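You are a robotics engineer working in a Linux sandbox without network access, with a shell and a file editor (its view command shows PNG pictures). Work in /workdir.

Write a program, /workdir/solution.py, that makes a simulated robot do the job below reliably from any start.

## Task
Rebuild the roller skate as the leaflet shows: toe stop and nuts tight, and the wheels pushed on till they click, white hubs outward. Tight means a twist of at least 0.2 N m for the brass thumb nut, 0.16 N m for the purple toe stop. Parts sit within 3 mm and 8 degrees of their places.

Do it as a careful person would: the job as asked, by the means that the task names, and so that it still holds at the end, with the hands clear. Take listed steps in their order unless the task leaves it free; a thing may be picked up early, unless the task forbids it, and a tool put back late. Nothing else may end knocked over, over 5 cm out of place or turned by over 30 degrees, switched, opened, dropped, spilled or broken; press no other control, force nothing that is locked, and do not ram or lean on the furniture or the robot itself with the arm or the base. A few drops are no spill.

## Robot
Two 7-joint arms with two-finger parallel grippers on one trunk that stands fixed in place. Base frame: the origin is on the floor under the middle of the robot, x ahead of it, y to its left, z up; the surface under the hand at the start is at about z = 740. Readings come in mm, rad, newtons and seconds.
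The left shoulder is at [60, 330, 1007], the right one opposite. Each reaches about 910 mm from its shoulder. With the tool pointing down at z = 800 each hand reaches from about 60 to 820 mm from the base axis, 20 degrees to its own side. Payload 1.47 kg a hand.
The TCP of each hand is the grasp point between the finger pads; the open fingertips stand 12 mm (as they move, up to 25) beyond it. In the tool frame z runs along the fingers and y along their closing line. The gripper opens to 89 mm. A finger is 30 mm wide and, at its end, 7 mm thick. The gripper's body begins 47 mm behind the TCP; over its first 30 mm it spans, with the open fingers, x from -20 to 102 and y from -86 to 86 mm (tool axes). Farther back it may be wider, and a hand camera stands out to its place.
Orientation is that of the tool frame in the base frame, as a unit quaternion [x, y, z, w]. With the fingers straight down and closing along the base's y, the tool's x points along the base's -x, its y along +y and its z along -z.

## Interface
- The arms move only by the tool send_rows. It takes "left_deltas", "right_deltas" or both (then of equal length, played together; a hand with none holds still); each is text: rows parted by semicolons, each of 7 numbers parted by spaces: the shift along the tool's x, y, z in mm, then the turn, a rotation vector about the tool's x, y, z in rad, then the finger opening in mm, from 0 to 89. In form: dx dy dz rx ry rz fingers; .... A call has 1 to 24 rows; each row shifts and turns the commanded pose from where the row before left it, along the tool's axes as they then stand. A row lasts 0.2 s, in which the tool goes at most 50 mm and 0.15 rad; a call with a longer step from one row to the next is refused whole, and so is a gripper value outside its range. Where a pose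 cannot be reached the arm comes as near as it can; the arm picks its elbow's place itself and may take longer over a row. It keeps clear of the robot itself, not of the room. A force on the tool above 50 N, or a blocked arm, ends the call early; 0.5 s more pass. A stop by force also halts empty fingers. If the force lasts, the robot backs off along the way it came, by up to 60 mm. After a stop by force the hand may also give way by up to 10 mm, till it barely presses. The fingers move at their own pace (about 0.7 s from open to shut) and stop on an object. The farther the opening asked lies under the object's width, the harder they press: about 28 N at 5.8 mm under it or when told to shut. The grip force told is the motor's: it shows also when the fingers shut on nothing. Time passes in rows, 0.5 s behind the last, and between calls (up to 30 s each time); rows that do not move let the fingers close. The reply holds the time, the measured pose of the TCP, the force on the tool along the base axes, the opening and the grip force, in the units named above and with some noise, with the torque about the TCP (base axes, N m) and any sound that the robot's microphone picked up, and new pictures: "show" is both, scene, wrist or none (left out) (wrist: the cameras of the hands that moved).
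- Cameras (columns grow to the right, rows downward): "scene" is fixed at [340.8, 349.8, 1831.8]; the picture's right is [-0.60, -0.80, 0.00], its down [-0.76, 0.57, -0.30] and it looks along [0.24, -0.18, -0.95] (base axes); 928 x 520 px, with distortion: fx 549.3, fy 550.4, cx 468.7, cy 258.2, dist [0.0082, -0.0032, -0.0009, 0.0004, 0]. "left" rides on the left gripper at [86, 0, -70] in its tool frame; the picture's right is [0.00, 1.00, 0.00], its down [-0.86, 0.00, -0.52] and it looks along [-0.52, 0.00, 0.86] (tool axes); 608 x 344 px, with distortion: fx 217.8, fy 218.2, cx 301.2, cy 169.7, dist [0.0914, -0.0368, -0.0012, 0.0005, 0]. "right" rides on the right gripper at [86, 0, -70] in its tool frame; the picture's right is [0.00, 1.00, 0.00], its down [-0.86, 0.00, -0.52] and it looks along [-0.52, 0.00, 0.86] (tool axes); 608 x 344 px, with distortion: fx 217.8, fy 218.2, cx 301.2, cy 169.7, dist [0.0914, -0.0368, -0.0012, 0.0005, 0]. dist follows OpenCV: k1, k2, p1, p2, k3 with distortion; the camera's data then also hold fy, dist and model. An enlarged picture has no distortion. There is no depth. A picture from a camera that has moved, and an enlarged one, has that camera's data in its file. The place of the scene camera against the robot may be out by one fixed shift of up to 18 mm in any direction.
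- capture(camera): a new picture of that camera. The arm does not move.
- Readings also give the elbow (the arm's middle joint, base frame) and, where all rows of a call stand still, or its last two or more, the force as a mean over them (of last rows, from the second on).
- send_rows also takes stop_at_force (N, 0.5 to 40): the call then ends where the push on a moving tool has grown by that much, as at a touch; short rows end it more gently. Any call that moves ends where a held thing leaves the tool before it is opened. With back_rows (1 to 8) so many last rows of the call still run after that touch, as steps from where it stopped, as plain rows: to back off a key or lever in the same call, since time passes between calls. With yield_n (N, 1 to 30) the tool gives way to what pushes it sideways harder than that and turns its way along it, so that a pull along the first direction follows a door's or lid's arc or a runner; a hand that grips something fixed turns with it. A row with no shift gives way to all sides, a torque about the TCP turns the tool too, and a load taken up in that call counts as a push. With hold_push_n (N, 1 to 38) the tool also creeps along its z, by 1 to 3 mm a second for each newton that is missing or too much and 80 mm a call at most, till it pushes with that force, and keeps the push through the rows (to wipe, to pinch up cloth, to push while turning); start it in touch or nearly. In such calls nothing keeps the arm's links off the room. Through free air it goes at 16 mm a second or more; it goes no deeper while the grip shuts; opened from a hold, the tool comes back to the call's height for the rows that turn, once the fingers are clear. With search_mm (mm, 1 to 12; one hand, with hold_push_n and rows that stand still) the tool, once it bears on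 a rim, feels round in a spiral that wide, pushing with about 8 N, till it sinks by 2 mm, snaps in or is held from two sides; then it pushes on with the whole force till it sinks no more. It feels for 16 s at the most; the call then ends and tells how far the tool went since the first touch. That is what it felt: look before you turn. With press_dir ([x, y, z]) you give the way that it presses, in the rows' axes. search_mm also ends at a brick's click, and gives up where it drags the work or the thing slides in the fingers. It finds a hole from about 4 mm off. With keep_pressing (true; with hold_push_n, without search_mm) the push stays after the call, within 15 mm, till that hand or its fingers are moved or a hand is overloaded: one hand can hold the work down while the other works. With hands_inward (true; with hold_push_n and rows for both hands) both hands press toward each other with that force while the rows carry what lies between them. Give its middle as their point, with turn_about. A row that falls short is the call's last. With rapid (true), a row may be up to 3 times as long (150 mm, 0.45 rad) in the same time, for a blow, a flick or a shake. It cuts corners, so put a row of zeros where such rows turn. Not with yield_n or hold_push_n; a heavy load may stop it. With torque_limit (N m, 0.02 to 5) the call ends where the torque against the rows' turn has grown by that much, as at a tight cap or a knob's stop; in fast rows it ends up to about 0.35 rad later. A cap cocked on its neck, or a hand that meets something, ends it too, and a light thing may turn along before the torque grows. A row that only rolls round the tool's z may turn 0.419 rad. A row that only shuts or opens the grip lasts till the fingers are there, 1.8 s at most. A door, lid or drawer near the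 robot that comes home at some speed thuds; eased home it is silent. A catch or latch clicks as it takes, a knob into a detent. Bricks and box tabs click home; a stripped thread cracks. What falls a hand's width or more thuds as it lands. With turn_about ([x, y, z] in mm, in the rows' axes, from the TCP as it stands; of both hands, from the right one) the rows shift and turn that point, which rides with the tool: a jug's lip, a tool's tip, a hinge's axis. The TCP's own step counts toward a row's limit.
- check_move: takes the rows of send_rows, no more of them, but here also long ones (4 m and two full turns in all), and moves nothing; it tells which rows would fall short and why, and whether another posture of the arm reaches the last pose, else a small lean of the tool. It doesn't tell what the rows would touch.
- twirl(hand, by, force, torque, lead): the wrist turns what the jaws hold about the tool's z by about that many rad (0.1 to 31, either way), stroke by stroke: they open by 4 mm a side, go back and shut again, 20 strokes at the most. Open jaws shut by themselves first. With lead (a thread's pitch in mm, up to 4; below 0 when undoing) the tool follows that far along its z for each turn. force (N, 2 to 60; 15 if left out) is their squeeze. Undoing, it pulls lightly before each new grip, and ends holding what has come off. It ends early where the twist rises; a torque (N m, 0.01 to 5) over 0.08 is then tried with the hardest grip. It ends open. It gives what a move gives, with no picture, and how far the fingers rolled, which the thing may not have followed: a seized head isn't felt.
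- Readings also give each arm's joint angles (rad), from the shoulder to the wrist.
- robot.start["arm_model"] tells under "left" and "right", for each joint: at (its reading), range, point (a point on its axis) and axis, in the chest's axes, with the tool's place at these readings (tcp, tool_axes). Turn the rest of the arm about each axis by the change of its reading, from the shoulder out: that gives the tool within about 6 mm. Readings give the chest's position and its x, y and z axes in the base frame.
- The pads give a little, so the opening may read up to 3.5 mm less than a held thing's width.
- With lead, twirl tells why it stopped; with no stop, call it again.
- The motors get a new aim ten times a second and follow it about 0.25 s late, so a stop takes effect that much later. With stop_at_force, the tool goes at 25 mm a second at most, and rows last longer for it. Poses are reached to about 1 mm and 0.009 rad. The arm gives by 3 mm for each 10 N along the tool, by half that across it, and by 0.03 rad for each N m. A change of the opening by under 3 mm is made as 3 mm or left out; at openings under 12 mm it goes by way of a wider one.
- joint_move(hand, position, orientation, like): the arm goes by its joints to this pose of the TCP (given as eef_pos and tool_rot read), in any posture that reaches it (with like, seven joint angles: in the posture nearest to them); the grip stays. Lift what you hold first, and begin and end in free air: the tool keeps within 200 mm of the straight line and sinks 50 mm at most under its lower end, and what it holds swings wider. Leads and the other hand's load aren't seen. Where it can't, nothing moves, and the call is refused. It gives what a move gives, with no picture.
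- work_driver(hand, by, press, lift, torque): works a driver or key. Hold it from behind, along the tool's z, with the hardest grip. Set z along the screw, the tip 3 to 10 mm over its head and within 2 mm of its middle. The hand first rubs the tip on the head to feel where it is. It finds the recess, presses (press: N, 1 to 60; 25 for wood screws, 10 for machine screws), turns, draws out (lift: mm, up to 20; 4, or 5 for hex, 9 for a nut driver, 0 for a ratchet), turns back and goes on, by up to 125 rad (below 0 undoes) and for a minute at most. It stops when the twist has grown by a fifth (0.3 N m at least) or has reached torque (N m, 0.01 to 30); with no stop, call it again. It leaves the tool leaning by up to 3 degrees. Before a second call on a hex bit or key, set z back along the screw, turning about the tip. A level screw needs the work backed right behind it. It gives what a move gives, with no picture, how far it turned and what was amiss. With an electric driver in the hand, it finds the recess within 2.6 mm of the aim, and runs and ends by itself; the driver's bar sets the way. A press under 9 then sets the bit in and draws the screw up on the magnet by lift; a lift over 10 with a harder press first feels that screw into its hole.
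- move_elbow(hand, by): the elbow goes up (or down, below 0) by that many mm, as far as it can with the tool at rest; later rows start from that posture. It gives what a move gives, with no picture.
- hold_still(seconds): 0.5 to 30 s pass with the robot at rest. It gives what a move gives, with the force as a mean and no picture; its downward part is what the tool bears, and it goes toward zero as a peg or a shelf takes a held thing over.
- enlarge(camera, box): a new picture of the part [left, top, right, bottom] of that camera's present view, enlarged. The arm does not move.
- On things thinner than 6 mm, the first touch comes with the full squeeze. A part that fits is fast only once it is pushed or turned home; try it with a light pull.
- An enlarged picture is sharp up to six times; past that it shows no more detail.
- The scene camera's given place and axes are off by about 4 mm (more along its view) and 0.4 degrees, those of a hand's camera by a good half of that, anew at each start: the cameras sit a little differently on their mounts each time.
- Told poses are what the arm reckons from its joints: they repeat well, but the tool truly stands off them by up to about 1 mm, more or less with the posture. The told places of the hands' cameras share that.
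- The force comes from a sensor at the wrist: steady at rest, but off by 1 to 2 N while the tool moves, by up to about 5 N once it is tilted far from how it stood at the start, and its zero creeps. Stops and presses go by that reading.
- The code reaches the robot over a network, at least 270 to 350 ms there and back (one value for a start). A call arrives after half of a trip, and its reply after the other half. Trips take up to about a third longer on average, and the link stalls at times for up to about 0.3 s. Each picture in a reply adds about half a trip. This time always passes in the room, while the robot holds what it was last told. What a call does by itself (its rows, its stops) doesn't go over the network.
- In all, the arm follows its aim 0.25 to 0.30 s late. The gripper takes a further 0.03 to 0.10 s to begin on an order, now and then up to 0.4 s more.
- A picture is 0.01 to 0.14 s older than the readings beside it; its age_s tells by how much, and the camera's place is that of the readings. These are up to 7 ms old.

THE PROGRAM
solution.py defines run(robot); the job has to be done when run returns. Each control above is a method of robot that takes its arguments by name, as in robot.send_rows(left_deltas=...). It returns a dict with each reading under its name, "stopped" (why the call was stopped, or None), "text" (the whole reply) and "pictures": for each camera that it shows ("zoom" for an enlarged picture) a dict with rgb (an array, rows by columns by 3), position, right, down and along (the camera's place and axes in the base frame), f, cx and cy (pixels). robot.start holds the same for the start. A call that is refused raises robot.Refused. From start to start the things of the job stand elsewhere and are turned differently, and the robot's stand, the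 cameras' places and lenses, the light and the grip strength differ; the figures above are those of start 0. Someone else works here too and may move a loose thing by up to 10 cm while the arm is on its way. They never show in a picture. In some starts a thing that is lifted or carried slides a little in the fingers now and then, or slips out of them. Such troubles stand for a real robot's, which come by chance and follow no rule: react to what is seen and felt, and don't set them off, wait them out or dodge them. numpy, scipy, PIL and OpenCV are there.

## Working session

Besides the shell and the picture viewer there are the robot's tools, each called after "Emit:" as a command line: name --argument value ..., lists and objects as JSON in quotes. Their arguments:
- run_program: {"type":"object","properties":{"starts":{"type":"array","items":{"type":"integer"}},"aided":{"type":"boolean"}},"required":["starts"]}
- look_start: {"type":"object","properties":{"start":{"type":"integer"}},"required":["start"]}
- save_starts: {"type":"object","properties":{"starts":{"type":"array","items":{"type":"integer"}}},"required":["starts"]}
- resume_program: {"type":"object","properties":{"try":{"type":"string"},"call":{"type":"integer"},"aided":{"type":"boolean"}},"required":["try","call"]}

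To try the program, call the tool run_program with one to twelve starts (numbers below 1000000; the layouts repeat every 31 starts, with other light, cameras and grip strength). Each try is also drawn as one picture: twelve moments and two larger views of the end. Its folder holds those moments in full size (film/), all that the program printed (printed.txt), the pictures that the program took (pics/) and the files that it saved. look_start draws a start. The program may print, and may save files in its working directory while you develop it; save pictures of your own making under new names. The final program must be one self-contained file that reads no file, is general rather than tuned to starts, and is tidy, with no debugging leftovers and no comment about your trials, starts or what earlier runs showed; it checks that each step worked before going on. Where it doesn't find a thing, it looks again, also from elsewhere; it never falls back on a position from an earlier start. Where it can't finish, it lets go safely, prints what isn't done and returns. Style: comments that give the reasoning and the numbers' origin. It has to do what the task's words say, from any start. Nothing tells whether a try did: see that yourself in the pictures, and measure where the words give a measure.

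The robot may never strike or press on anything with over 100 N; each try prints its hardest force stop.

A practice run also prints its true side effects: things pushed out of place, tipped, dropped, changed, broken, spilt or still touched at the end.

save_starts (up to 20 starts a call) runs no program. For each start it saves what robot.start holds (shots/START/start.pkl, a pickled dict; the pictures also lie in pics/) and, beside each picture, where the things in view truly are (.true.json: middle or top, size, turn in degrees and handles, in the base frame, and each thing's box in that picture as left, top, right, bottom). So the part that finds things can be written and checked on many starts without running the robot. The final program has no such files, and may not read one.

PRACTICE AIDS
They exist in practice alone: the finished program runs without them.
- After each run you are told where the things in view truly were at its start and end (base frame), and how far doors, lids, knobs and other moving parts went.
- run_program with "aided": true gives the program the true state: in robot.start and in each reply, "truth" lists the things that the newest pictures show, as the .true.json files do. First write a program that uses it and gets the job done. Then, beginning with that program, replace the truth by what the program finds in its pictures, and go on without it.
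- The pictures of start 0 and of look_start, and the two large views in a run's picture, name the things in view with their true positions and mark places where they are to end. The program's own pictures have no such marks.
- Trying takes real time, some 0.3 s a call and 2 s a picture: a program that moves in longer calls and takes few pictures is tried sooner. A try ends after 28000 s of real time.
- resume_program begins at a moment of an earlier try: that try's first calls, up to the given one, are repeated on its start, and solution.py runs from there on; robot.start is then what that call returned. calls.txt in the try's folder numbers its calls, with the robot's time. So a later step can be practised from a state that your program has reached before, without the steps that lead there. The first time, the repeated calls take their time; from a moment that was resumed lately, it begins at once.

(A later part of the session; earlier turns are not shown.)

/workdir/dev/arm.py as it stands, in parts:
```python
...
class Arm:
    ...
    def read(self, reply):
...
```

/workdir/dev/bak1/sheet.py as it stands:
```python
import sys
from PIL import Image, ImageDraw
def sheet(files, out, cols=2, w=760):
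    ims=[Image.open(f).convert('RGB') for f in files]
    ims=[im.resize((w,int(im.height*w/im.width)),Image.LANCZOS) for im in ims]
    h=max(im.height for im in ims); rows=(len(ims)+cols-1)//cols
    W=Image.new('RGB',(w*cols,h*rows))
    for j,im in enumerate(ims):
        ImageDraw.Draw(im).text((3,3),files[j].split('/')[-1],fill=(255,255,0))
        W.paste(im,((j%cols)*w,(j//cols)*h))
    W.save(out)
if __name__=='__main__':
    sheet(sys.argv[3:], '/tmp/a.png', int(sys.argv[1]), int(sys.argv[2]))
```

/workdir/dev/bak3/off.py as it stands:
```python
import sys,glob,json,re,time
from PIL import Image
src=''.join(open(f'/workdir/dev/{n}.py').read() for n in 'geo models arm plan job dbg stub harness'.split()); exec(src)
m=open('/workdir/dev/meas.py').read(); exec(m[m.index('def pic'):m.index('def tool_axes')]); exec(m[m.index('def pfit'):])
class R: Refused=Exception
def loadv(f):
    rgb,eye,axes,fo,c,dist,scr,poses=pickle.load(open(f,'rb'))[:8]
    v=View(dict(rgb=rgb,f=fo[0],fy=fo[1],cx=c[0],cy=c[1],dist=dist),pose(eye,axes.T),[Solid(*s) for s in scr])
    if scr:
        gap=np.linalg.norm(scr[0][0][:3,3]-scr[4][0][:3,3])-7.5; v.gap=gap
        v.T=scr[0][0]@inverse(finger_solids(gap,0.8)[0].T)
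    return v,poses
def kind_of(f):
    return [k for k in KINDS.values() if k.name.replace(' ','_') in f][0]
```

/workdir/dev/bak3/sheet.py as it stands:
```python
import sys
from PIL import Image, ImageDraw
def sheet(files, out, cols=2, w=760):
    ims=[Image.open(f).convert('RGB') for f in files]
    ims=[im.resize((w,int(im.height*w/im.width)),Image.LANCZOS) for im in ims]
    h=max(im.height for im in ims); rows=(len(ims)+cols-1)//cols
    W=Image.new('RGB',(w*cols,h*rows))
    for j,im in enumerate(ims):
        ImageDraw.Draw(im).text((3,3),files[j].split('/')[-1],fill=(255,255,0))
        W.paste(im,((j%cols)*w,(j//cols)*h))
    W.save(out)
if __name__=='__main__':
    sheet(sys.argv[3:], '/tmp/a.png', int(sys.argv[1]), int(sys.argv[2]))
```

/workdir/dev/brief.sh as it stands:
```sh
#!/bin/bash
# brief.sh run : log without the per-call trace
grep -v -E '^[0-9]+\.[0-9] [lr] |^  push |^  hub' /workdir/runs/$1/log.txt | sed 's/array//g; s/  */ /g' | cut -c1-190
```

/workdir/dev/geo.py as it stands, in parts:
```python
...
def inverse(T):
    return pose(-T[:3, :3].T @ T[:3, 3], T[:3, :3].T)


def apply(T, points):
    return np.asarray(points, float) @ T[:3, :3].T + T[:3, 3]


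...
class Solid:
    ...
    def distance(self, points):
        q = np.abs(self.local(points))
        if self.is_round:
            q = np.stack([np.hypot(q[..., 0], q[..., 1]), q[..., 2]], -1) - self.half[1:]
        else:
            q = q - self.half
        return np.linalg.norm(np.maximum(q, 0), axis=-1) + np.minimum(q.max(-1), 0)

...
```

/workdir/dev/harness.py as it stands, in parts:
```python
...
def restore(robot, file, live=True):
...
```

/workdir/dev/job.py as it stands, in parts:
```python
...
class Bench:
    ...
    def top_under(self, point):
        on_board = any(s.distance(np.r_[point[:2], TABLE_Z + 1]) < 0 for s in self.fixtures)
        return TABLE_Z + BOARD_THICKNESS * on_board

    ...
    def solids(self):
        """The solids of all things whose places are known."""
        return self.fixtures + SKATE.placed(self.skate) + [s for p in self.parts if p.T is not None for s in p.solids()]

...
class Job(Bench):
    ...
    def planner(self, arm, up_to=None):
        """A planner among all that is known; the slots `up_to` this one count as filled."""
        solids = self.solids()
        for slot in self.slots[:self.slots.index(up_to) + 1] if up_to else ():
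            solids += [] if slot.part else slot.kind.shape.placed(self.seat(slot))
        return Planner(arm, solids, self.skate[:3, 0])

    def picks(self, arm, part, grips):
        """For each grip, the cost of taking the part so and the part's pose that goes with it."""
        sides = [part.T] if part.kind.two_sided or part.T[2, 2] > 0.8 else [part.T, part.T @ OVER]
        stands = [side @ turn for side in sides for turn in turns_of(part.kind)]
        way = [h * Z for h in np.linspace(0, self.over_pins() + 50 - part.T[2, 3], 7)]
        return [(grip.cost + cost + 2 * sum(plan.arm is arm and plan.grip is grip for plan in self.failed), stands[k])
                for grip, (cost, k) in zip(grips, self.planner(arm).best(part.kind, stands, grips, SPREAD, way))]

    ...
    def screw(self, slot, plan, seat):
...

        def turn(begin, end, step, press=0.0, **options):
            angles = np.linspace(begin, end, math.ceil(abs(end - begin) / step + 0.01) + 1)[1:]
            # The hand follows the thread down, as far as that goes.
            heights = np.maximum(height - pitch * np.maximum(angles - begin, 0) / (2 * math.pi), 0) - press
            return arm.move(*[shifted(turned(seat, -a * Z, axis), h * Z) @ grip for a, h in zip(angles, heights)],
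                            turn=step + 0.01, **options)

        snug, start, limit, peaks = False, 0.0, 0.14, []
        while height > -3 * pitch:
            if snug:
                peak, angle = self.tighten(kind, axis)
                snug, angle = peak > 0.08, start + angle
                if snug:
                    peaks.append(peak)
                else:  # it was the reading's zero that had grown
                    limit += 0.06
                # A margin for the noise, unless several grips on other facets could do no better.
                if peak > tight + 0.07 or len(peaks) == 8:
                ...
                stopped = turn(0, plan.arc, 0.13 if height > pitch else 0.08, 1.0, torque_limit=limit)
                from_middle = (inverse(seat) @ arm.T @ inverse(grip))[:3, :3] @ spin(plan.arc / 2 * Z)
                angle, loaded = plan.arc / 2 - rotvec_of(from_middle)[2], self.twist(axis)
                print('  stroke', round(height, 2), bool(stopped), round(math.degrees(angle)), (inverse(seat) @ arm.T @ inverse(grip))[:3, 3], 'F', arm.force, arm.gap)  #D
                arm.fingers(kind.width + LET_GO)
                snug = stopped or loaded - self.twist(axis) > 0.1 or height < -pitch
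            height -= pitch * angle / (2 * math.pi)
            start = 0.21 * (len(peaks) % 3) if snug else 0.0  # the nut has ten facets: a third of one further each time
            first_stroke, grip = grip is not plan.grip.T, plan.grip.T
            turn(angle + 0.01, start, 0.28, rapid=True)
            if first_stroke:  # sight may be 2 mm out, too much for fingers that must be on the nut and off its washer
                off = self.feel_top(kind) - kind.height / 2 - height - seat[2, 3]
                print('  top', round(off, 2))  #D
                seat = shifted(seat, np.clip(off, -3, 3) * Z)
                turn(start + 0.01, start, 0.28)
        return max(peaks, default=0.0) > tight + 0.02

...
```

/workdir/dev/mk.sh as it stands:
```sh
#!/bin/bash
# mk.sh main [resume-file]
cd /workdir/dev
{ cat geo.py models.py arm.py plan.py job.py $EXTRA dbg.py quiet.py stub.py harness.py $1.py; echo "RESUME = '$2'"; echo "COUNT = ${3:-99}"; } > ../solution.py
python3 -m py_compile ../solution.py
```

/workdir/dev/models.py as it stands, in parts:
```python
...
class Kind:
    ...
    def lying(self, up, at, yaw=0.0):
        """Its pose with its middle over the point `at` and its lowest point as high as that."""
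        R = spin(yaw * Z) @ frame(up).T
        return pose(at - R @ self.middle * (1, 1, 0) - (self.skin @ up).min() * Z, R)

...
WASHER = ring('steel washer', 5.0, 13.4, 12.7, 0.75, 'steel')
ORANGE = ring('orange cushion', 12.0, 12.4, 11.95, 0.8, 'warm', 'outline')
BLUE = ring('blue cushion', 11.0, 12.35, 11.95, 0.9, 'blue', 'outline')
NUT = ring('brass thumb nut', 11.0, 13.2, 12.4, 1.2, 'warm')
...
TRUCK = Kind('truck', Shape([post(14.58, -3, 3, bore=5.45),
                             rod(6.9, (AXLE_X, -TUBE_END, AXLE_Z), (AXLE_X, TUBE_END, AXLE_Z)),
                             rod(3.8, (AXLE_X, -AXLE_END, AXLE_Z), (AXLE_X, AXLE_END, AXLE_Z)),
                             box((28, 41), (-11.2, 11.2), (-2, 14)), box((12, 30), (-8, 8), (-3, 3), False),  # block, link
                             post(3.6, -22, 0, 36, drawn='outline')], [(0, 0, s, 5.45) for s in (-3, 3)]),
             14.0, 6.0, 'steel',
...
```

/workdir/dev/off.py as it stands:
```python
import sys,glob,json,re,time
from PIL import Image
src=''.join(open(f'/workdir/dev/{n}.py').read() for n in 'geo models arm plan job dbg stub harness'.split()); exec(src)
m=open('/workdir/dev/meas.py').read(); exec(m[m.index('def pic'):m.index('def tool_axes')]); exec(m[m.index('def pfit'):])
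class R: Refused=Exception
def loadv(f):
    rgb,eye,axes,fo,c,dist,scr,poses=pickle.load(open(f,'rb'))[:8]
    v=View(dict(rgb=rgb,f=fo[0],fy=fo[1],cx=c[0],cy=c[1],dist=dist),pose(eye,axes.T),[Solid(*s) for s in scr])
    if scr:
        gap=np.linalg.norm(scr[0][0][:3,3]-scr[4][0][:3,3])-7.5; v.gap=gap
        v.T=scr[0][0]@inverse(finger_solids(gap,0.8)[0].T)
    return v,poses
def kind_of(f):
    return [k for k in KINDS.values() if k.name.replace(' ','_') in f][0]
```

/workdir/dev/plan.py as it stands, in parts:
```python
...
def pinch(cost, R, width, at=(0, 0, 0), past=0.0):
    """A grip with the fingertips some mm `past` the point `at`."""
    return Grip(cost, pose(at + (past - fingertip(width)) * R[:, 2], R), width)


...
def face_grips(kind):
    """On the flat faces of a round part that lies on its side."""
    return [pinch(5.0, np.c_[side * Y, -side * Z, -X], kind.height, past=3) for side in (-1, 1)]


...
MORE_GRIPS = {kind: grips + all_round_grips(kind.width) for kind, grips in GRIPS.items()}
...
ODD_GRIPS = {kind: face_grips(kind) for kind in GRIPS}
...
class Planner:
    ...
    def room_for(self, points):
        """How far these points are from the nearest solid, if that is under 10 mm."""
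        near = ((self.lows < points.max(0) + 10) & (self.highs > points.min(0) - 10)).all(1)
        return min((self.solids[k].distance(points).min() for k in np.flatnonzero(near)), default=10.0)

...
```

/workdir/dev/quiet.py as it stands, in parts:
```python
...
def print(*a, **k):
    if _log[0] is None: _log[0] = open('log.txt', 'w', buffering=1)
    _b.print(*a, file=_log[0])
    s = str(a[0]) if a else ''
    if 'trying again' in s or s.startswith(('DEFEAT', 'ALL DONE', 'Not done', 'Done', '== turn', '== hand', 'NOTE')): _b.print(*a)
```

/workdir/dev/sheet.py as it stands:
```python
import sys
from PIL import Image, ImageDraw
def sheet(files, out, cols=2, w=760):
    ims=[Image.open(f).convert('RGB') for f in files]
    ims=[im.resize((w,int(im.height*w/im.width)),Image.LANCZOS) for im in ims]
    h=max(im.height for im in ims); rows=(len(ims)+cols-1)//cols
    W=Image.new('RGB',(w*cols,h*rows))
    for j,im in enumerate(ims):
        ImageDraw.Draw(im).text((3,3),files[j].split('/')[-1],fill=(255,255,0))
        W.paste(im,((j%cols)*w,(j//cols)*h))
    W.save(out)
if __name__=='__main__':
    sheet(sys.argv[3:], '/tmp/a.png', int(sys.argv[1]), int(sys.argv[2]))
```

```bash
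cd /workdir/dev; cat t33.py; cat > t39.py <<'EOF'
exec(open('/workdir/dev/off.py').read())
job=restore(R(),'/workdir/runs/024_start2/ck177.pkl',live=False)
S={s.name:s for s in job.slots}
at=apply(job.boards[1],(-48,-30,0))
kind=BLUE; slot=S['rear blue cushion']
part=[p for p in job.parts if p.kind is kind and not p.slot][-1]
part.T=kind.lying(X,at,1)
print(part.T, [ (p.kind.name,p.T[:3,3].round()) for p in job.parts if p.T is not None and np.linalg.norm(p.T[:3,3]-at)<90])
grips=MORE_GRIPS[kind]+ODD_GRIPS[kind]
for arm in job.arms:
    P=job.picks(arm,part,grips)
    print(arm.name,[(i,round(c,1)) for i,(c,T) in enumerate(P) if c<np.inf])
EOF
python3 t39.py
```

```text
exec(open('/workdir/dev/off.py').read())
job=restore(R(),'/workdir/runs/024_start2/ck177.pkl',live=False)
rng=np.random.default_rng(0)
def ok(part):
    return min(c for arm in job.arms for c,_ in job.picks(arm,part,MORE_GRIPS[part.kind]+ODD_GRIPS[part.kind]))
for kind,ups in ((TRUCK,TRUCK.ups[[1,3,4]]),(BLUE,[Z,X]),(WASHER,[Z]),(WHEEL,[Z,X])):
    part=[p for p in job.parts if p.kind is kind and not p.slot][-1]; home=part.T
    for up in ups:
        res=[]
        while len(res)<int(sys.argv[1]):
            at=apply(home,kind.middle)+np.r_[rng.normal(0,35,2),0]; at[2]=job.top_under(at); at[2]+=1*(at[2]>745)
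            part.T=None; pl=job.planner(job.arms[0]); T=kind.lying(up,at,rng.uniform(0,6.3))
            if pl.room_for(apply(T,kind.skin)+0.5*Z)<0.1: continue
            part.T=T; res.append(ok(part))
        print(kind.name,up,np.isfinite(res).mean(),np.round(res,0))
    part.T=home
[[   0.     -0.84   -0.54  732.33]
 [   0.      0.54   -0.84 -283.28]
 [   1.      0.      0.    763.07]
 [   0.      0.      0.      1.  ]] [('blue cushion', array([ 732., -283.,  763.])), ('truck', array([ 671., -333.,  778.]))]
left []
right []
```

```bash
cd /workdir/dev; time python3 t33.py 16; nproc; grep -h -E "slipped|thud" /workdir/runs/03*/log.txt /workdir/runs/028*/log.txt /workdir/runs/025*/log.txt | cut -c1-130
```

```text
truck [0.39 0.43 0.81] 1.0 [2. 2. 1. 2. 1. 4. 1. 1. 2. 2. 4. 3. 2. 2. 1. 2.]
truck [-1. -0. -0.] 1.0 [4. 4. 4. 4. 4. 3. 4. 4. 4. 4. 4. 4. 4. 4. 4. 4.]
truck [ 0.38  0.   -0.92] 0.8125 [ 4.  4. inf  4.  4.  5.  5.  8.  5. inf  5.  4.  5.  4.  7. inf]
blue cushion [0. 0. 1.] 1.0 [1. 1. 1. 5. 2. 2. 2. 2. 1. 1. 2. 2. 1. 1. 1. 2.]
blue cushion [1. 0. 0.] 0.625 [inf  6.  6.  6.  6.  6. inf  4. inf inf inf  7.  4.  4. inf  7.]
steel washer [0. 0. 1.] 0.875 [ 3.  3.  3.  2.  2.  2.  2.  2.  2.  2.  2.  3. inf  2. inf  2.]
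wheel [0. 0. 1.] 1.0 [4. 4. 4. 4. 4. 4. 4. 4. 4. 4. 5. 4. 4. 4. 4. 4.]
wheel [1. 0. 0.] 1.0 [4. 5. 2. 2. 1. 2. 4. 4. 3. 2. 3. 4. 3. 4. 4. 3.]
2
rear truck: the truck slipped out of the fingers; trying again
430.7 l move<carry<slide_on p[ 773.7  134.9 1019.5] F[-0.1  0.6  0.1] M[-0.06  0.01 -0.03] g0.0 q0.1 0.5 0.1 1.4 0.3 0.7 -1.6 hear
rear truck: the truck slipped out of the fingers; trying again
848.9 l swing<park<hand_over p[ 511.7  500.1 1119.2] F[-0.4  0.4  3.3] M[-0.1  -0.01  0.  ] g0.0 q-0.3 -0.1 0.0 1.8 -0.2 1.3 1.0 h
rear truck: the truck slipped out of the fingers; trying again
851.2 l swing<overlook<sightings p[ 469.3  484.2 1044. ] F[-0.3  0.   0.2] M[-0.02 -0.02  0.  ] g0.0 q-0.4 -0.5 -0.0 2.4 -0.0 0.7 
upper front steel washer: the steel washer slipped out of the fingers; trying again
933.4 r move<carry<slide_on p[ 779.9 -272.9  994. ] F[ 0.  -0.7  0.7] M[0.13 0.03 0.02] g0.0 q0.4 0.6 -0.3 1.3 -0.5 0.8 1.2 heard:
front brass thumb nut: the brass thumb nut slipped out of the fingers; trying again
314.9 l move<carry<slide_on p[ 723.7  206.8 1011.6] F[-0.4  0.6  0.3] M[-0.08 -0.04  0.01] g0.0 q0.0 0.4 0.1 1.5 0.2 0.8 -0.7 hear
rear orange cushion: the orange cushion slipped out of the fingers; trying again
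rear right wheel: the wheel slipped out of the fingers; trying again
1350.8 r move<carry<slide_on p[ 651.   -84.6 1008.5] F[-0.6  0.7  0.1] M[-0.15 -0.1  -0.02] g0.0 q0.2 0.4 0.1 1.5 0.2 1.0 -1.4 hea
rear right wheel: the wheel slipped out of the fingers; trying again
front left wheel: the wheel slipped out of the fingers; trying again
245.2 l move<carry<slide_on p[722.7 306.6 999.8] F[ 0.3 -0.3  0. ] M[0.05 0.03 0.03] g0.0 q0.4 0.5 -0.2 1.4 -0.4 1.1 1.3 heard: th
lower rear steel washer: the steel washer slipped out of the fingers; trying again
493.1 r move<carry<slide_on p[ 686.5 -206.8 1024.7] F[-0.1 -0.3  0.2] M[ 0.03 -0.05 -0.01] g0.0 q0.5 0.6 -0.2 1.2 -0.3 1.4 1.4 hea
front truck: the truck slipped out of the fingers; trying again
69.5 l fingers<carry<slide_on p[584.4  43.8 939.1] F[ 0.6 -2.8 -1.2] M[ 0.31 -0.06  0.29] g63.2 q1.1 0.7 -0.3 1.5 -0.9 1.4 2.0 hea
toe stop: the toe stop slipped out of the fingers; trying again
72.8 l fingers<carry<slide_on p[576.   15.  927.4] F[ 0.1  0.  -0.2] M[ 0.01  0.02 -0.01] g62.3 q0.7 0.3 -0.1 1.8 -0.4 0.8 1.0 hea
toe stop: the toe stop slipped out of the fingers; trying again
72.7 l fingers<carry<slide_on p[515.3 -10.3 896.6] F[ 0.2  0.2 -0.3] M[ 0.01 -0.02  0.01] g63.2 q1.0 0.4 -0.2 1.9 -0.8 1.0 2.1 hea
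toe stop: the toe stop slipped out of the fingers; trying again
112.0 l move<carry<carry p[608.1 -21.4 956.7] F[ 0.  -0.4 -0.6] M[ 0.06 -0.11  0.1 ] g0.0 q0.8 0.3 -0.2 2.0 -1.8 0.4 2.1 heard: th
toe stop: the toe stop slipped out of the fingers; trying again
71.2 l fingers<carry<slide_on p[558.1  34.9 938.4] F[ 0.   0.  -0.3] M[-0.01 -0.01  0.01] g63.2 q0.7 0.2 -0.0 1.9 -0.3 0.8 0.8 hea
toe stop: the toe stop slipped out of the fingers; trying again
157.4 r move<carry<carry p[514.4 114.3 967.2] F[-0.5  0.4  0.4] M[-0.07 -0.07  0.  ] g0.0 q0.5 0.6 0.5 1.3 -0.6 1.3 0.1 heard: thu
toe stop: the toe stop slipped out of the fingers; trying again
246.3 l move<carry<slide_on p[626.3 256.2 989.3] F[ 0.  -0.1 -0.6] M[-0.02 -0.01 -0.02] g0.0 q-0.1 0.2 0.1 1.9 0.6 0.9 -1.4 heard:
lower rear steel washer: the steel washer slipped out of the fingers; trying again
real	1m32.708s
user	1m32.154s
sys	0m0.498s
```

```bash
cd /workdir/dev; sed -e 's/^rng=/SPREAD=float(sys.argv[2])\nrng=/' -e 's/((TRUCK,TRUCK.ups\[\[1,3,4\]\]),(BLUE,\[Z,X\]),(WASHER,\[Z\]),(WHEEL,\[Z,X\]))/((TRUCK,TRUCK.ups[[4]]),(ORANGE,[X]),(WASHER,[Z]),(NUT,[X]))/' t33.py > t40.py; (python3 t40.py 24 20 > /tmp/o20 &  python3 t40.py 24 10 > /tmp/o10; wait); cat /tmp/o20 /tmp/o10
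```

```text
truck [ 0.38  0.   -0.92] 0.7916666666666666 [ 8.  8.  9.  5. inf inf  4.  8.  8.  5. inf inf  5.  5. inf  7.  5.  4.  8.  8.  5.  5.  4.  5.]
truck [ 0.38  0.   -0.92] 0.7916666666666666 [ 8.  7.  8.  5. inf inf  4.  8.  7.  5. inf inf  5.  5. inf  7.  5.  4.  8.  8.  5.  5.  4.  4.]Traceback (most recent call last):
  File "/workdir/dev/t40.py", line 8, in <module>
    part=[p for p in job.parts if p.kind is kind and not p.slot][-1]; home=part.T
         ~~~~~~~~~~~~~~~~~~~~~~~~~~~~~~~~~~~~~~~~~~~~~~~~~~~~~~~^^^^
IndexError: list index out of range
Traceback (most recent call last):
  File "/workdir/dev/t40.py", line 8, in <module>
    part=[p for p in job.parts if p.kind is kind and not p.slot][-1]; home=part.T
         ~~~~~~~~~~~~~~~~~~~~~~~~~~~~~~~~~~~~~~~~~~~~~~~~~~~~~~~^^^^
IndexError: list index out of range
```

```bash
cd /workdir/dev; ls /workdir/runs/033_start16/ck*; cat > t40.py <<'EOF'
exec(open('/workdir/dev/off.py').read())
SPREAD=float(sys.argv[2])
cks=sorted(glob.glob('/workdir/runs/033_start16/ck*.pkl'),key=lambda f:int(f.split('ck')[-1][:-4]))
rng=np.random.default_rng(0)
def ok(part):
    return min(c for arm in job.arms for c,_ in job.picks(arm,part,MORE_GRIPS[part.kind]+ODD_GRIPS[part.kind]))
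for kind,ups,k in ((TRUCK,TRUCK.ups[[4]],5),(ORANGE,[X],3),(WASHER,[Z],1),(NUT,[X],11)):
    job=restore(R(),cks[k],live=False)
    part=[p for p in job.parts if p.kind is kind and not p.slot][0]; home=part.T
    for up in ups:
        res=[]
        while len(res)<int(sys.argv[1]):
            at=apply(home,kind.middle)+np.r_[rng.normal(0,60,2),0]; at[2]=job.top_under(at); at[2]+=1*(at[2]>745)
            part.T=None; pl=job.planner(job.arms[0]); T=kind.lying(up,at,rng.uniform(0,6.3))
            if pl.room_for(apply(T,kind.skin)+0.5*Z)<0.1: continue
            room=min(s.distance(apply(T,kind.skin)).min() for s in job.solids() if s.half[0]<70)
            part.T=T; res.append(ok(part))
            if res[-1]==np.inf: print('   inf at',at.round(),'board',apply(inverse(job.boards[0]),at).round(),'room',round(room,1),'axis',T[:3,1 if kind is TRUCK else 2])
        print(kind.name,up,np.isfinite(res).mean(),np.round(res,0))
    part.T=home
EOF
(python3 t40.py 24 20 > /tmp/o20 &  python3 t40.py 24 10 > /tmp/o10; wait); cat /tmp/o20; echo; cat /tmp/o10
```

```text
/workdir/runs/033_start16/ck105.pkl
/workdir/runs/033_start16/ck133.pkl
/workdir/runs/033_start16/ck151.pkl
/workdir/runs/033_start16/ck169.pkl
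/workdir/runs/033_start16/ck186.pkl
/workdir/runs/033_start16/ck204.pkl
/workdir/runs/033_start16/ck25.pkl
/workdir/runs/033_start16/ck250.pkl
/workdir/runs/033_start16/ck269.pkl
/workdir/runs/033_start16/ck286.pkl
/workdir/runs/033_start16/ck303.pkl
/workdir/runs/033_start16/ck321.pkl
/workdir/runs/033_start16/ck452.pkl
/workdir/runs/033_start16/ck589.pkl
/workdir/runs/033_start16/ck614.pkl
/workdir/runs/033_start16/ck640.pkl
/workdir/runs/033_start16/ck660.pkl
/workdir/runs/033_start16/ck688.pkl
   inf at [632. 443. 751.] board [-99.  21.   0.] room 5.1 axis [ 0.71 -0.71  0.  ]
truck [ 0.38  0.   -0.92] 0.9583333333333334 [ 5.  5.  5.  5.  6.  4.  4.  5.  5.  7.  4.  4.  8. inf  5.  4.  4.  5.  8.  4.  5.  5.  4.  7.]
   inf at [648. 332. 751.] board [-76. -88.   0.] room 3.9 axis [-0.85 -0.53  0.  ]
   inf at [734. 499. 751.] board [-1. 84.  0.] room 3.1 axis [ 0.99 -0.17  0.  ]
   inf at [725. 327. 751.] board [  2. -89.   0.] room 2.3 axis [-0.9  -0.43  0.  ]
   inf at [909. 356. 740.] board [184. -48. -11.] room 168.5 axis [ 1.   -0.01  0.  ]
   inf at [650. 289. 751.] board [ -71. -131.    0.] room 3.2 axis [-0.98  0.21  0.  ]
   inf at [668. 174. 740.] board [ -46. -245.  -11.] room 40.9 axis [-0.4   0.92  0.  ]
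   inf at [696. 466. 751.] board [-36.  48.   0.] room 10.7 axis [ 0.74 -0.67  0.  ]
   inf at [777. 320. 740.] board [ 54. -92. -11.] room 37.6 axis [-0.3   0.95  0.  ]
   inf at [676. 501. 751.] board [-59.  82.   0.] room 9.1 axis [ 0.87 -0.49  0.  ]
   inf at [891. 423. 740.] board [161.  18. -11.] room 138.6 axis [ 0.89 -0.45  0.  ]
orange cushion [1. 0. 0.] 0.5833333333333334 [inf inf  4. inf inf  6.  5.  4.  7. inf inf  6. inf  6.  6. inf inf  7.  4. inf  7.  6.  4.  4.]
steel washer [0. 0. 1.] 1.0 [2. 2. 2. 2. 2. 3. 3. 2. 2. 2. 2. 3. 2. 2. 2. 2. 2. 2. 2. 2. 2. 2. 2. 3.]
   inf at [740. 594. 740.] board [ -1. 179. -11.] room 103.5 axis [0.98 0.19 0.  ]
   inf at [728. 439. 751.] board [-3. 23.  0.] room 7.4 axis [0.7  0.71 0.  ]
   inf at [801. 605. 740.] board [ 60. 194. -11.] room 131.1 axis [-0.93  0.37  0.  ]
   inf at [784. 450. 740.] board [ 52.  38. -11.] room 35.2 axis [-0.89 -0.46  0.  ]
   inf at [674. 597. 740.] board [-67. 178. -11.] room 97.7 axis [-0.91 -0.41  0.  ]
   inf at [756. 480. 751.] board [23. 66.  0.] room 6.2 axis [ 0.81 -0.59  0.  ]
brass thumb nut [1. 0. 0.] 0.75 [ 5.  6.  4.  5.  7. inf  5. inf  5.  4.  4.  5.  5.  4.  5.  7. inf  5.  5.  4.  7. inf inf inf]

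truck [ 0.38  0.   -0.92] 1.0 [5. 5. 5. 5. 6. 4. 4. 4. 5. 7. 3. 4. 5. 7. 5. 4. 4. 5. 8. 4. 5. 4. 4. 7.]
   inf at [648. 332. 751.] board [-76. -88.   0.] room 3.9 axis [-0.85 -0.53  0.  ]
   inf at [734. 499. 751.] board [-1. 84.  0.] room 3.1 axis [ 0.99 -0.17  0.  ]
   inf at [725. 327. 751.] board [  2. -89.   0.] room 2.3 axis [-0.9  -0.43  0.  ]
   inf at [909. 356. 740.] board [184. -48. -11.] room 168.5 axis [ 1.   -0.01  0.  ]
   inf at [650. 289. 751.] board [ -71. -131.    0.] room 3.2 axis [-0.98  0.21  0.  ]
   inf at [668. 174. 740.] board [ -46. -245.  -11.] room 40.9 axis [-0.4   0.92  0.  ]
   inf at [777. 320. 740.] board [ 54. -92. -11.] room 37.6 axis [-0.3   0.95  0.  ]
   inf at [676. 501. 751.] board [-59.  82.   0.] room 9.1 axis [ 0.87 -0.49  0.  ]
   inf at [891. 423. 740.] board [161.  18. -11.] room 138.6 axis [ 0.89 -0.45  0.  ]
orange cushion [1. 0. 0.] 0.625 [inf inf  4. inf inf  6.  5.  4.  6. inf inf  6.  7.  6.  6. inf inf  8.  4. inf  6.  6.  4.  4.]
steel washer [0. 0. 1.] 1.0 [2. 2. 2. 2. 2. 3. 3. 2. 2. 2. 2. 3. 2. 3. 2. 2. 2. 2. 2. 2. 2. 2. 2. 3.]
   inf at [740. 594. 740.] board [ -1. 179. -11.] room 103.5 axis [0.98 0.19 0.  ]
   inf at [728. 439. 751.] board [-3. 23.  0.] room 7.4 axis [0.7  0.71 0.  ]
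   inf at [801. 605. 740.] board [ 60. 194. -11.] room 131.1 axis [-0.93  0.37  0.  ]
   inf at [784. 450. 740.] board [ 52.  38. -11.] room 35.2 axis [-0.89 -0.46  0.  ]
   inf at [674. 597. 740.] board [-67. 178. -11.] room 97.7 axis [-0.91 -0.41  0.  ]
   inf at [756. 480. 751.] board [23. 66.  0.] room 6.2 axis [ 0.81 -0.59  0.  ]
brass thumb nut [1. 0. 0.] 0.75 [ 4.  6.  4.  5.  7. inf  5. inf  5.  4.  4.  5.  5.  4.  5.  7. inf  5.  5.  4.  7. inf inf inf]
```

```bash
cd /workdir/dev; python3 - <<'EOF'
import re
s=open('plan.py').read()
s=s.replace('''    """On the flat faces of a round part that lies on its side."""
    return [pinch(5.0, np.c_[side * Y, -side * Z, -X], kind.height, past=3) for side in (-1, 1)]
''','''    """On the flat faces of a round part that lies on its side; the shallow ones get over low things beside it."""
    return [pinch(5 - past / 8, np.c_[side * Y, -side * Z, -X], kind.height, past=past)
            for side in (-1, 1) for past in (3, -5)]
''')
open('plan.py','w').write(s)
s=open('job.py').read()
s=s.replace('''        snug, start, limit, peaks = False, 0.0, 0.14, []
        while height > -3 * pitch:
''','''        snug, start, limit, peaks = False, 0.0, 0.14, []
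        for stroke in range(60):
''').replace('''            first_stroke, grip = grip is not plan.grip.T, plan.grip.T
            turn(angle + 0.01, start, 0.28, rapid=True)
            if first_stroke:  #''','''            if height < -3 * pitch:  # it would have been home long since
                break
            grip = plan.grip.T
            turn(angle + 0.01, start, 0.28, rapid=True)
            if stroke == 0:  #''').replace("range(60):\n            if snug","itertools.count():\n            if snug")
open('job.py','w').write(s)
EOF
python3 t40.py 24 20 | grep -v 'inf at'; ./mk.sh e14 ""
```

```text
truck [ 0.38  0.   -0.92] 0.9583333333333334 [ 5.  5.  5.  5.  6.  4.  4.  5.  5.  7.  4.  4.  8. inf  5.  4.  4.  5.  8.  4.  5.  5.  4.  7.]
orange cushion [1. 0. 0.] 0.6666666666666666 [inf inf  4.  7. inf  5.  5.  4.  6. inf inf  6.  7.  5.  6. inf inf  7.  4. inf  6.  6.  4.  4.]
steel washer [0. 0. 1.] 1.0 [2. 2. 2. 2. 2. 3. 3. 2. 2. 2. 2. 3. 2. 2. 2. 2. 2. 2. 2. 2. 2. 2. 2. 3.]
brass thumb nut [1. 0. 0.] 0.8333333333333334 [ 5.  6.  4.  5.  6. inf  5. inf  5.  4.  4.  5.  5.  4.  5.  6.  8.  5.  5.  4.  7. inf inf  8.]
```

Emit:
run_program --starts '[17,18]' --aided true

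```text
start 17: the program ran to its end; ended at 731 s after 319 calls; force stops 0; side effects: none; picture: runs/034_start17/film.png
truly, at the start (base frame, mm): steel washer middle [664.0, 295.0, 760.0], turned -90.0 degrees; orange cushion middle [665.0, 350.0, 756.0], turned -90.0 degrees; blue cushion middle [665.0, 405.0, 755.0], turned -90.0 degrees; steel washer middle [665.0, 460.0, 760.0], turned -90.0 degrees; skate truck middle [561.0, 474.0, 773.0], turned 0.0 degrees; steel washer middle [647.0, -60.0, 760.0], turned -78.0 degrees; orange cushion middle [658.0, -113.0, 756.0], turned -78.0 degrees; blue cushion middle [669.0, -167.0, 755.0], turned -78.0 degrees; steel washer middle [680.0, -221.0, 760.0], turned -78.0 degrees; skate truck middle [580.0, -255.0, 773.0], turned 12.0 degrees; pink wheel middle [559.0, 293.0, 780.0], turned -68.0 degrees; pink wheel middle [560.0, 361.0, 780.0], turned -68.0 degrees; brass thumb nut middle [665.0, 518.0, 755.0], turned -90.0 degrees; pink wheel middle [543.0, -78.0, 780.0], turned -149.0 degrees; pink wheel middle [557.0, -144.0, 780.0], turned -149.0 degrees; brass thumb nut middle [691.0, -278.0, 755.0], turned -78.0 degrees
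truly, at the end (base frame, mm): steel washer middle [661.0, 281.0, 760.0], turned -116.0 degrees; orange cushion middle [760.0, 111.0, 921.0], turned -99.0 degrees; blue cushion middle [665.0, 405.0, 755.0], turned -90.0 degrees; steel washer middle [760.0, 111.0, 912.0], turned -86.0 degrees; skate truck middle [773.0, 110.0, 926.0], turned 0.0 degrees; steel washer middle [676.0, 109.0, 913.0], turned -28.0 degrees; orange cushion middle [676.0, 110.0, 921.0], turned -153.0 degrees; blue cushion middle [668.0, -167.0, 755.0], turned -78.0 degrees; steel washer middle [666.0, -138.0, 752.0], turned 124.0 degrees; skate truck middle [658.0, -151.0, 771.0], turned 176.0 degrees; pink wheel middle [560.0, 293.0, 780.0], turned -180.0 degrees; pink wheel middle [560.0, 361.0, 780.0], turned -179.0 degrees; brass thumb nut middle [665.0, 518.0, 755.0], turned -90.0 degrees; pink wheel middle [544.0, -77.0, 780.0], turned 11.0 degrees; pink wheel middle [557.0, -144.0, 780.0], turned 11.0 degrees; brass thumb nut middle [691.0, -278.0, 755.0], turned -79.0 degrees
NOTE drop toe stop [522.  39. 876.] 0.44
toe stop: the toe stop slipped out of the fingers; trying again
== turn over toe stop: right cost 6.33 w 38.0 z [ 0.26 -0.22 -0.94] [ 660.15  -49.12 1022.49] fit
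NOTE drop steel washer [ 666.  291. 1005.] 0.38
lower rear steel washer: the steel washer slipped out of the fingers; trying again
NOTE found steel washer [664. 282. 760.] up [-0.65  0.03  0.76] true [661.0, 281.0, 760.0] 42
NOTE drop steel washer [ 686. -154.  978.] 0.47
lower front steel washer: the steel washer slipped out of the fingers; trying again
NOTE found steel washer [ 666. -133.  759.] up [-0.49 -0.13  0.86] true [665.0, -133.0, 759.0] 149
NOTE drop orange cushion [673. 314. 996.] 0.13
rear orange cushion: the orange cushion slipped out of the fingers; trying again
NOTE found orange cushion [673. 316. 756.] up [0. 0. 1.] true [671.0, 315.0, 756.0] 0
NOTE drop orange cushion [ 658. -111.  969.] 0.17
front orange cushion: the orange cushion slipped out of the fingers; trying again
NOTE found orange cushion [ 654. -111.  761.] up [-0.52  0.05  0.85] true [653.0, -110.0, 761.0] 31
NOTE drop truck [ 582. -215. 1004.] 0.01
rear truck: the truck slipped out of the fingers; trying again
NOTE found truck [ 602. -182.  791.] up [-1.    0.01 -0.  ] true [597.0, -181.0, 778.0] 90
== turn over truck: right cost 3.65 w 29.2 z [ 0.66  0.21 -0.72] [ 660.11   30.88 1025.87] fit
NOTE drop truck [ 611. -133. 1017.] 0.35
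front truck: the truck slipped out of the fingers; trying again
NOTE found truck [ 672. -152.  764.] up [ 0.19  0.01 -0.98] true [658.0, -151.0, 771.0] 172
DEFEAT a truck lies where the fingers cannot get at it

start 18: the program ran to its end; ended at 182 s after 107 calls; force stops 0; side effects: skate stop on the floor; picture: runs/034_start18/film.png
truly, at the start (base frame, mm): steel washer middle [692.0, 283.0, 760.0], turned -81.0 degrees; orange cushion middle [683.0, 337.0, 756.0], turned -81.0 degrees; blue cushion middle [674.0, 392.0, 755.0], turned -81.0 degrees; steel washer middle [666.0, 446.0, 760.0], turned -81.0 degrees; skate truck middle [561.0, 443.0, 773.0], turned 9.0 degrees; steel washer middle [716.0, -122.0, 760.0], turned -93.0 degrees; orange cushion middle [713.0, -177.0, 756.0], turned -93.0 degrees; blue cushion middle [711.0, -232.0, 755.0], turned -93.0 degrees; steel washer middle [708.0, -286.0, 760.0], turned -93.0 degrees; skate truck middle [604.0, -295.0, 773.0], turned -3.0 degrees; pink wheel middle [588.0, 264.0, 780.0], turned -58.0 degrees; pink wheel middle [578.0, 331.0, 780.0], turned -59.0 degrees; brass thumb nut middle [657.0, 503.0, 755.0], turned -81.0 degrees; pink wheel middle [611.0, -114.0, 780.0], turned -115.0 degrees; pink wheel middle [608.0, -182.0, 780.0], turned -115.0 degrees; brass thumb nut middle [705.0, -344.0, 755.0], turned -93.0 degrees
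truly, at the end (base frame, mm): steel washer middle [692.0, 283.0, 760.0], turned -81.0 degrees; orange cushion middle [683.0, 337.0, 756.0], turned -81.0 degrees; blue cushion middle [674.0, 392.0, 755.0], turned -81.0 degrees; steel washer middle [666.0, 446.0, 760.0], turned -81.0 degrees; skate truck middle [561.0, 443.0, 773.0], turned 9.0 degrees; steel washer middle [716.0, -122.0, 760.0], turned -93.0 degrees; orange cushion middle [713.0, -177.0, 756.0], turned -93.0 degrees; blue cushion middle [711.0, -232.0, 755.0], turned -93.0 degrees; steel washer middle [708.0, -286.0, 760.0], turned -93.0 degrees; skate truck middle [604.0, -295.0, 773.0], turned -3.0 degrees; pink wheel middle [588.0, 264.0, 780.0], turned -58.0 degrees; pink wheel middle [578.0, 331.0, 780.0], turned -59.0 degrees; brass thumb nut middle [657.0, 503.0, 755.0], turned -81.0 degrees; pink wheel middle [611.0, -114.0, 780.0], turned -115.0 degrees; pink wheel middle [608.0, -182.0, 780.0], turned -115.0 degrees; brass thumb nut middle [705.0, -344.0, 755.0], turned -93.0 degrees
NOTE drop toe stop [564. 130. 966.] 0.32
toe stop: the toe stop slipped out of the fingers; trying again
DEFEAT a toe stop is not to be found
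```

```bash
cd /workdir/runs/034_start17; ls f*.jpg | tail -8; python3 /workdir/dev/sheet.py 2 1200 $(ls f*.jpg | tail -4); /workdir/dev/brief.sh 034_start17 | tail -12; ls ck*; tail -3 calls.txt
```

```text
f056_pick_truck.jpg
f057_sight_rear_truck.jpg
f058_seated_rear_truck.jpg
f059_pick_truck.jpg
f060_wide_truck.jpg
f061_stray_truck.jpg
f062_stray2_truck.jpg
f063_stray2_truck.jpg
 seated 0.67 [-0.99 0.15 0.12] [ 0.09 -0.33 -0.33]
CHECKPOINT 300
== turn over truck: right cost 3.65 w 29.2 z [ 0.66 0.21 -0.72] [ 660.11 30.88 1025.87] fit
 pick truck 0.59 (([ 600.92, -181.73, 790.7 ]), ([-0.72, 0.01, -0.76]), ([-0. , -0. , 0.03]))
NOTE drop truck [ 611. -133. 1017.] 0.35
front truck: the truck slipped out of the fingers; trying again
 wide truck [ 610.6 -133.3 755. ] [[623.0, -151.0, 762.0], [436.0, -120.0, 762.0]]
 stray 0.56 [ 667.8 -151.54 782.16] [-0.04 -0.04 -1. ]
 two looks 0.57 [ 671.58 -151.86 763.51] [ 0.19 0.01 -0.98] air 8.9 leaning 0.6 [ 671.05 -152.08 764.4 ] [ 0.09 0.06 -0.99]
 room -3.0 True
NOTE found truck [ 672. -152. 764.] up [ 0.19 0.01 -0.98] true [658.0, -151.0, 771.0] 172
DEFEAT a truck lies where the fingers cannot get at it
ck136.pkl
ck167.pkl
ck198.pkl
ck230.pkl
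ck264.pkl
ck27.pkl
ck300.pkl
317 724.1 s enlarge
318 728.1 s capture
319 731.0 s joint_move
```

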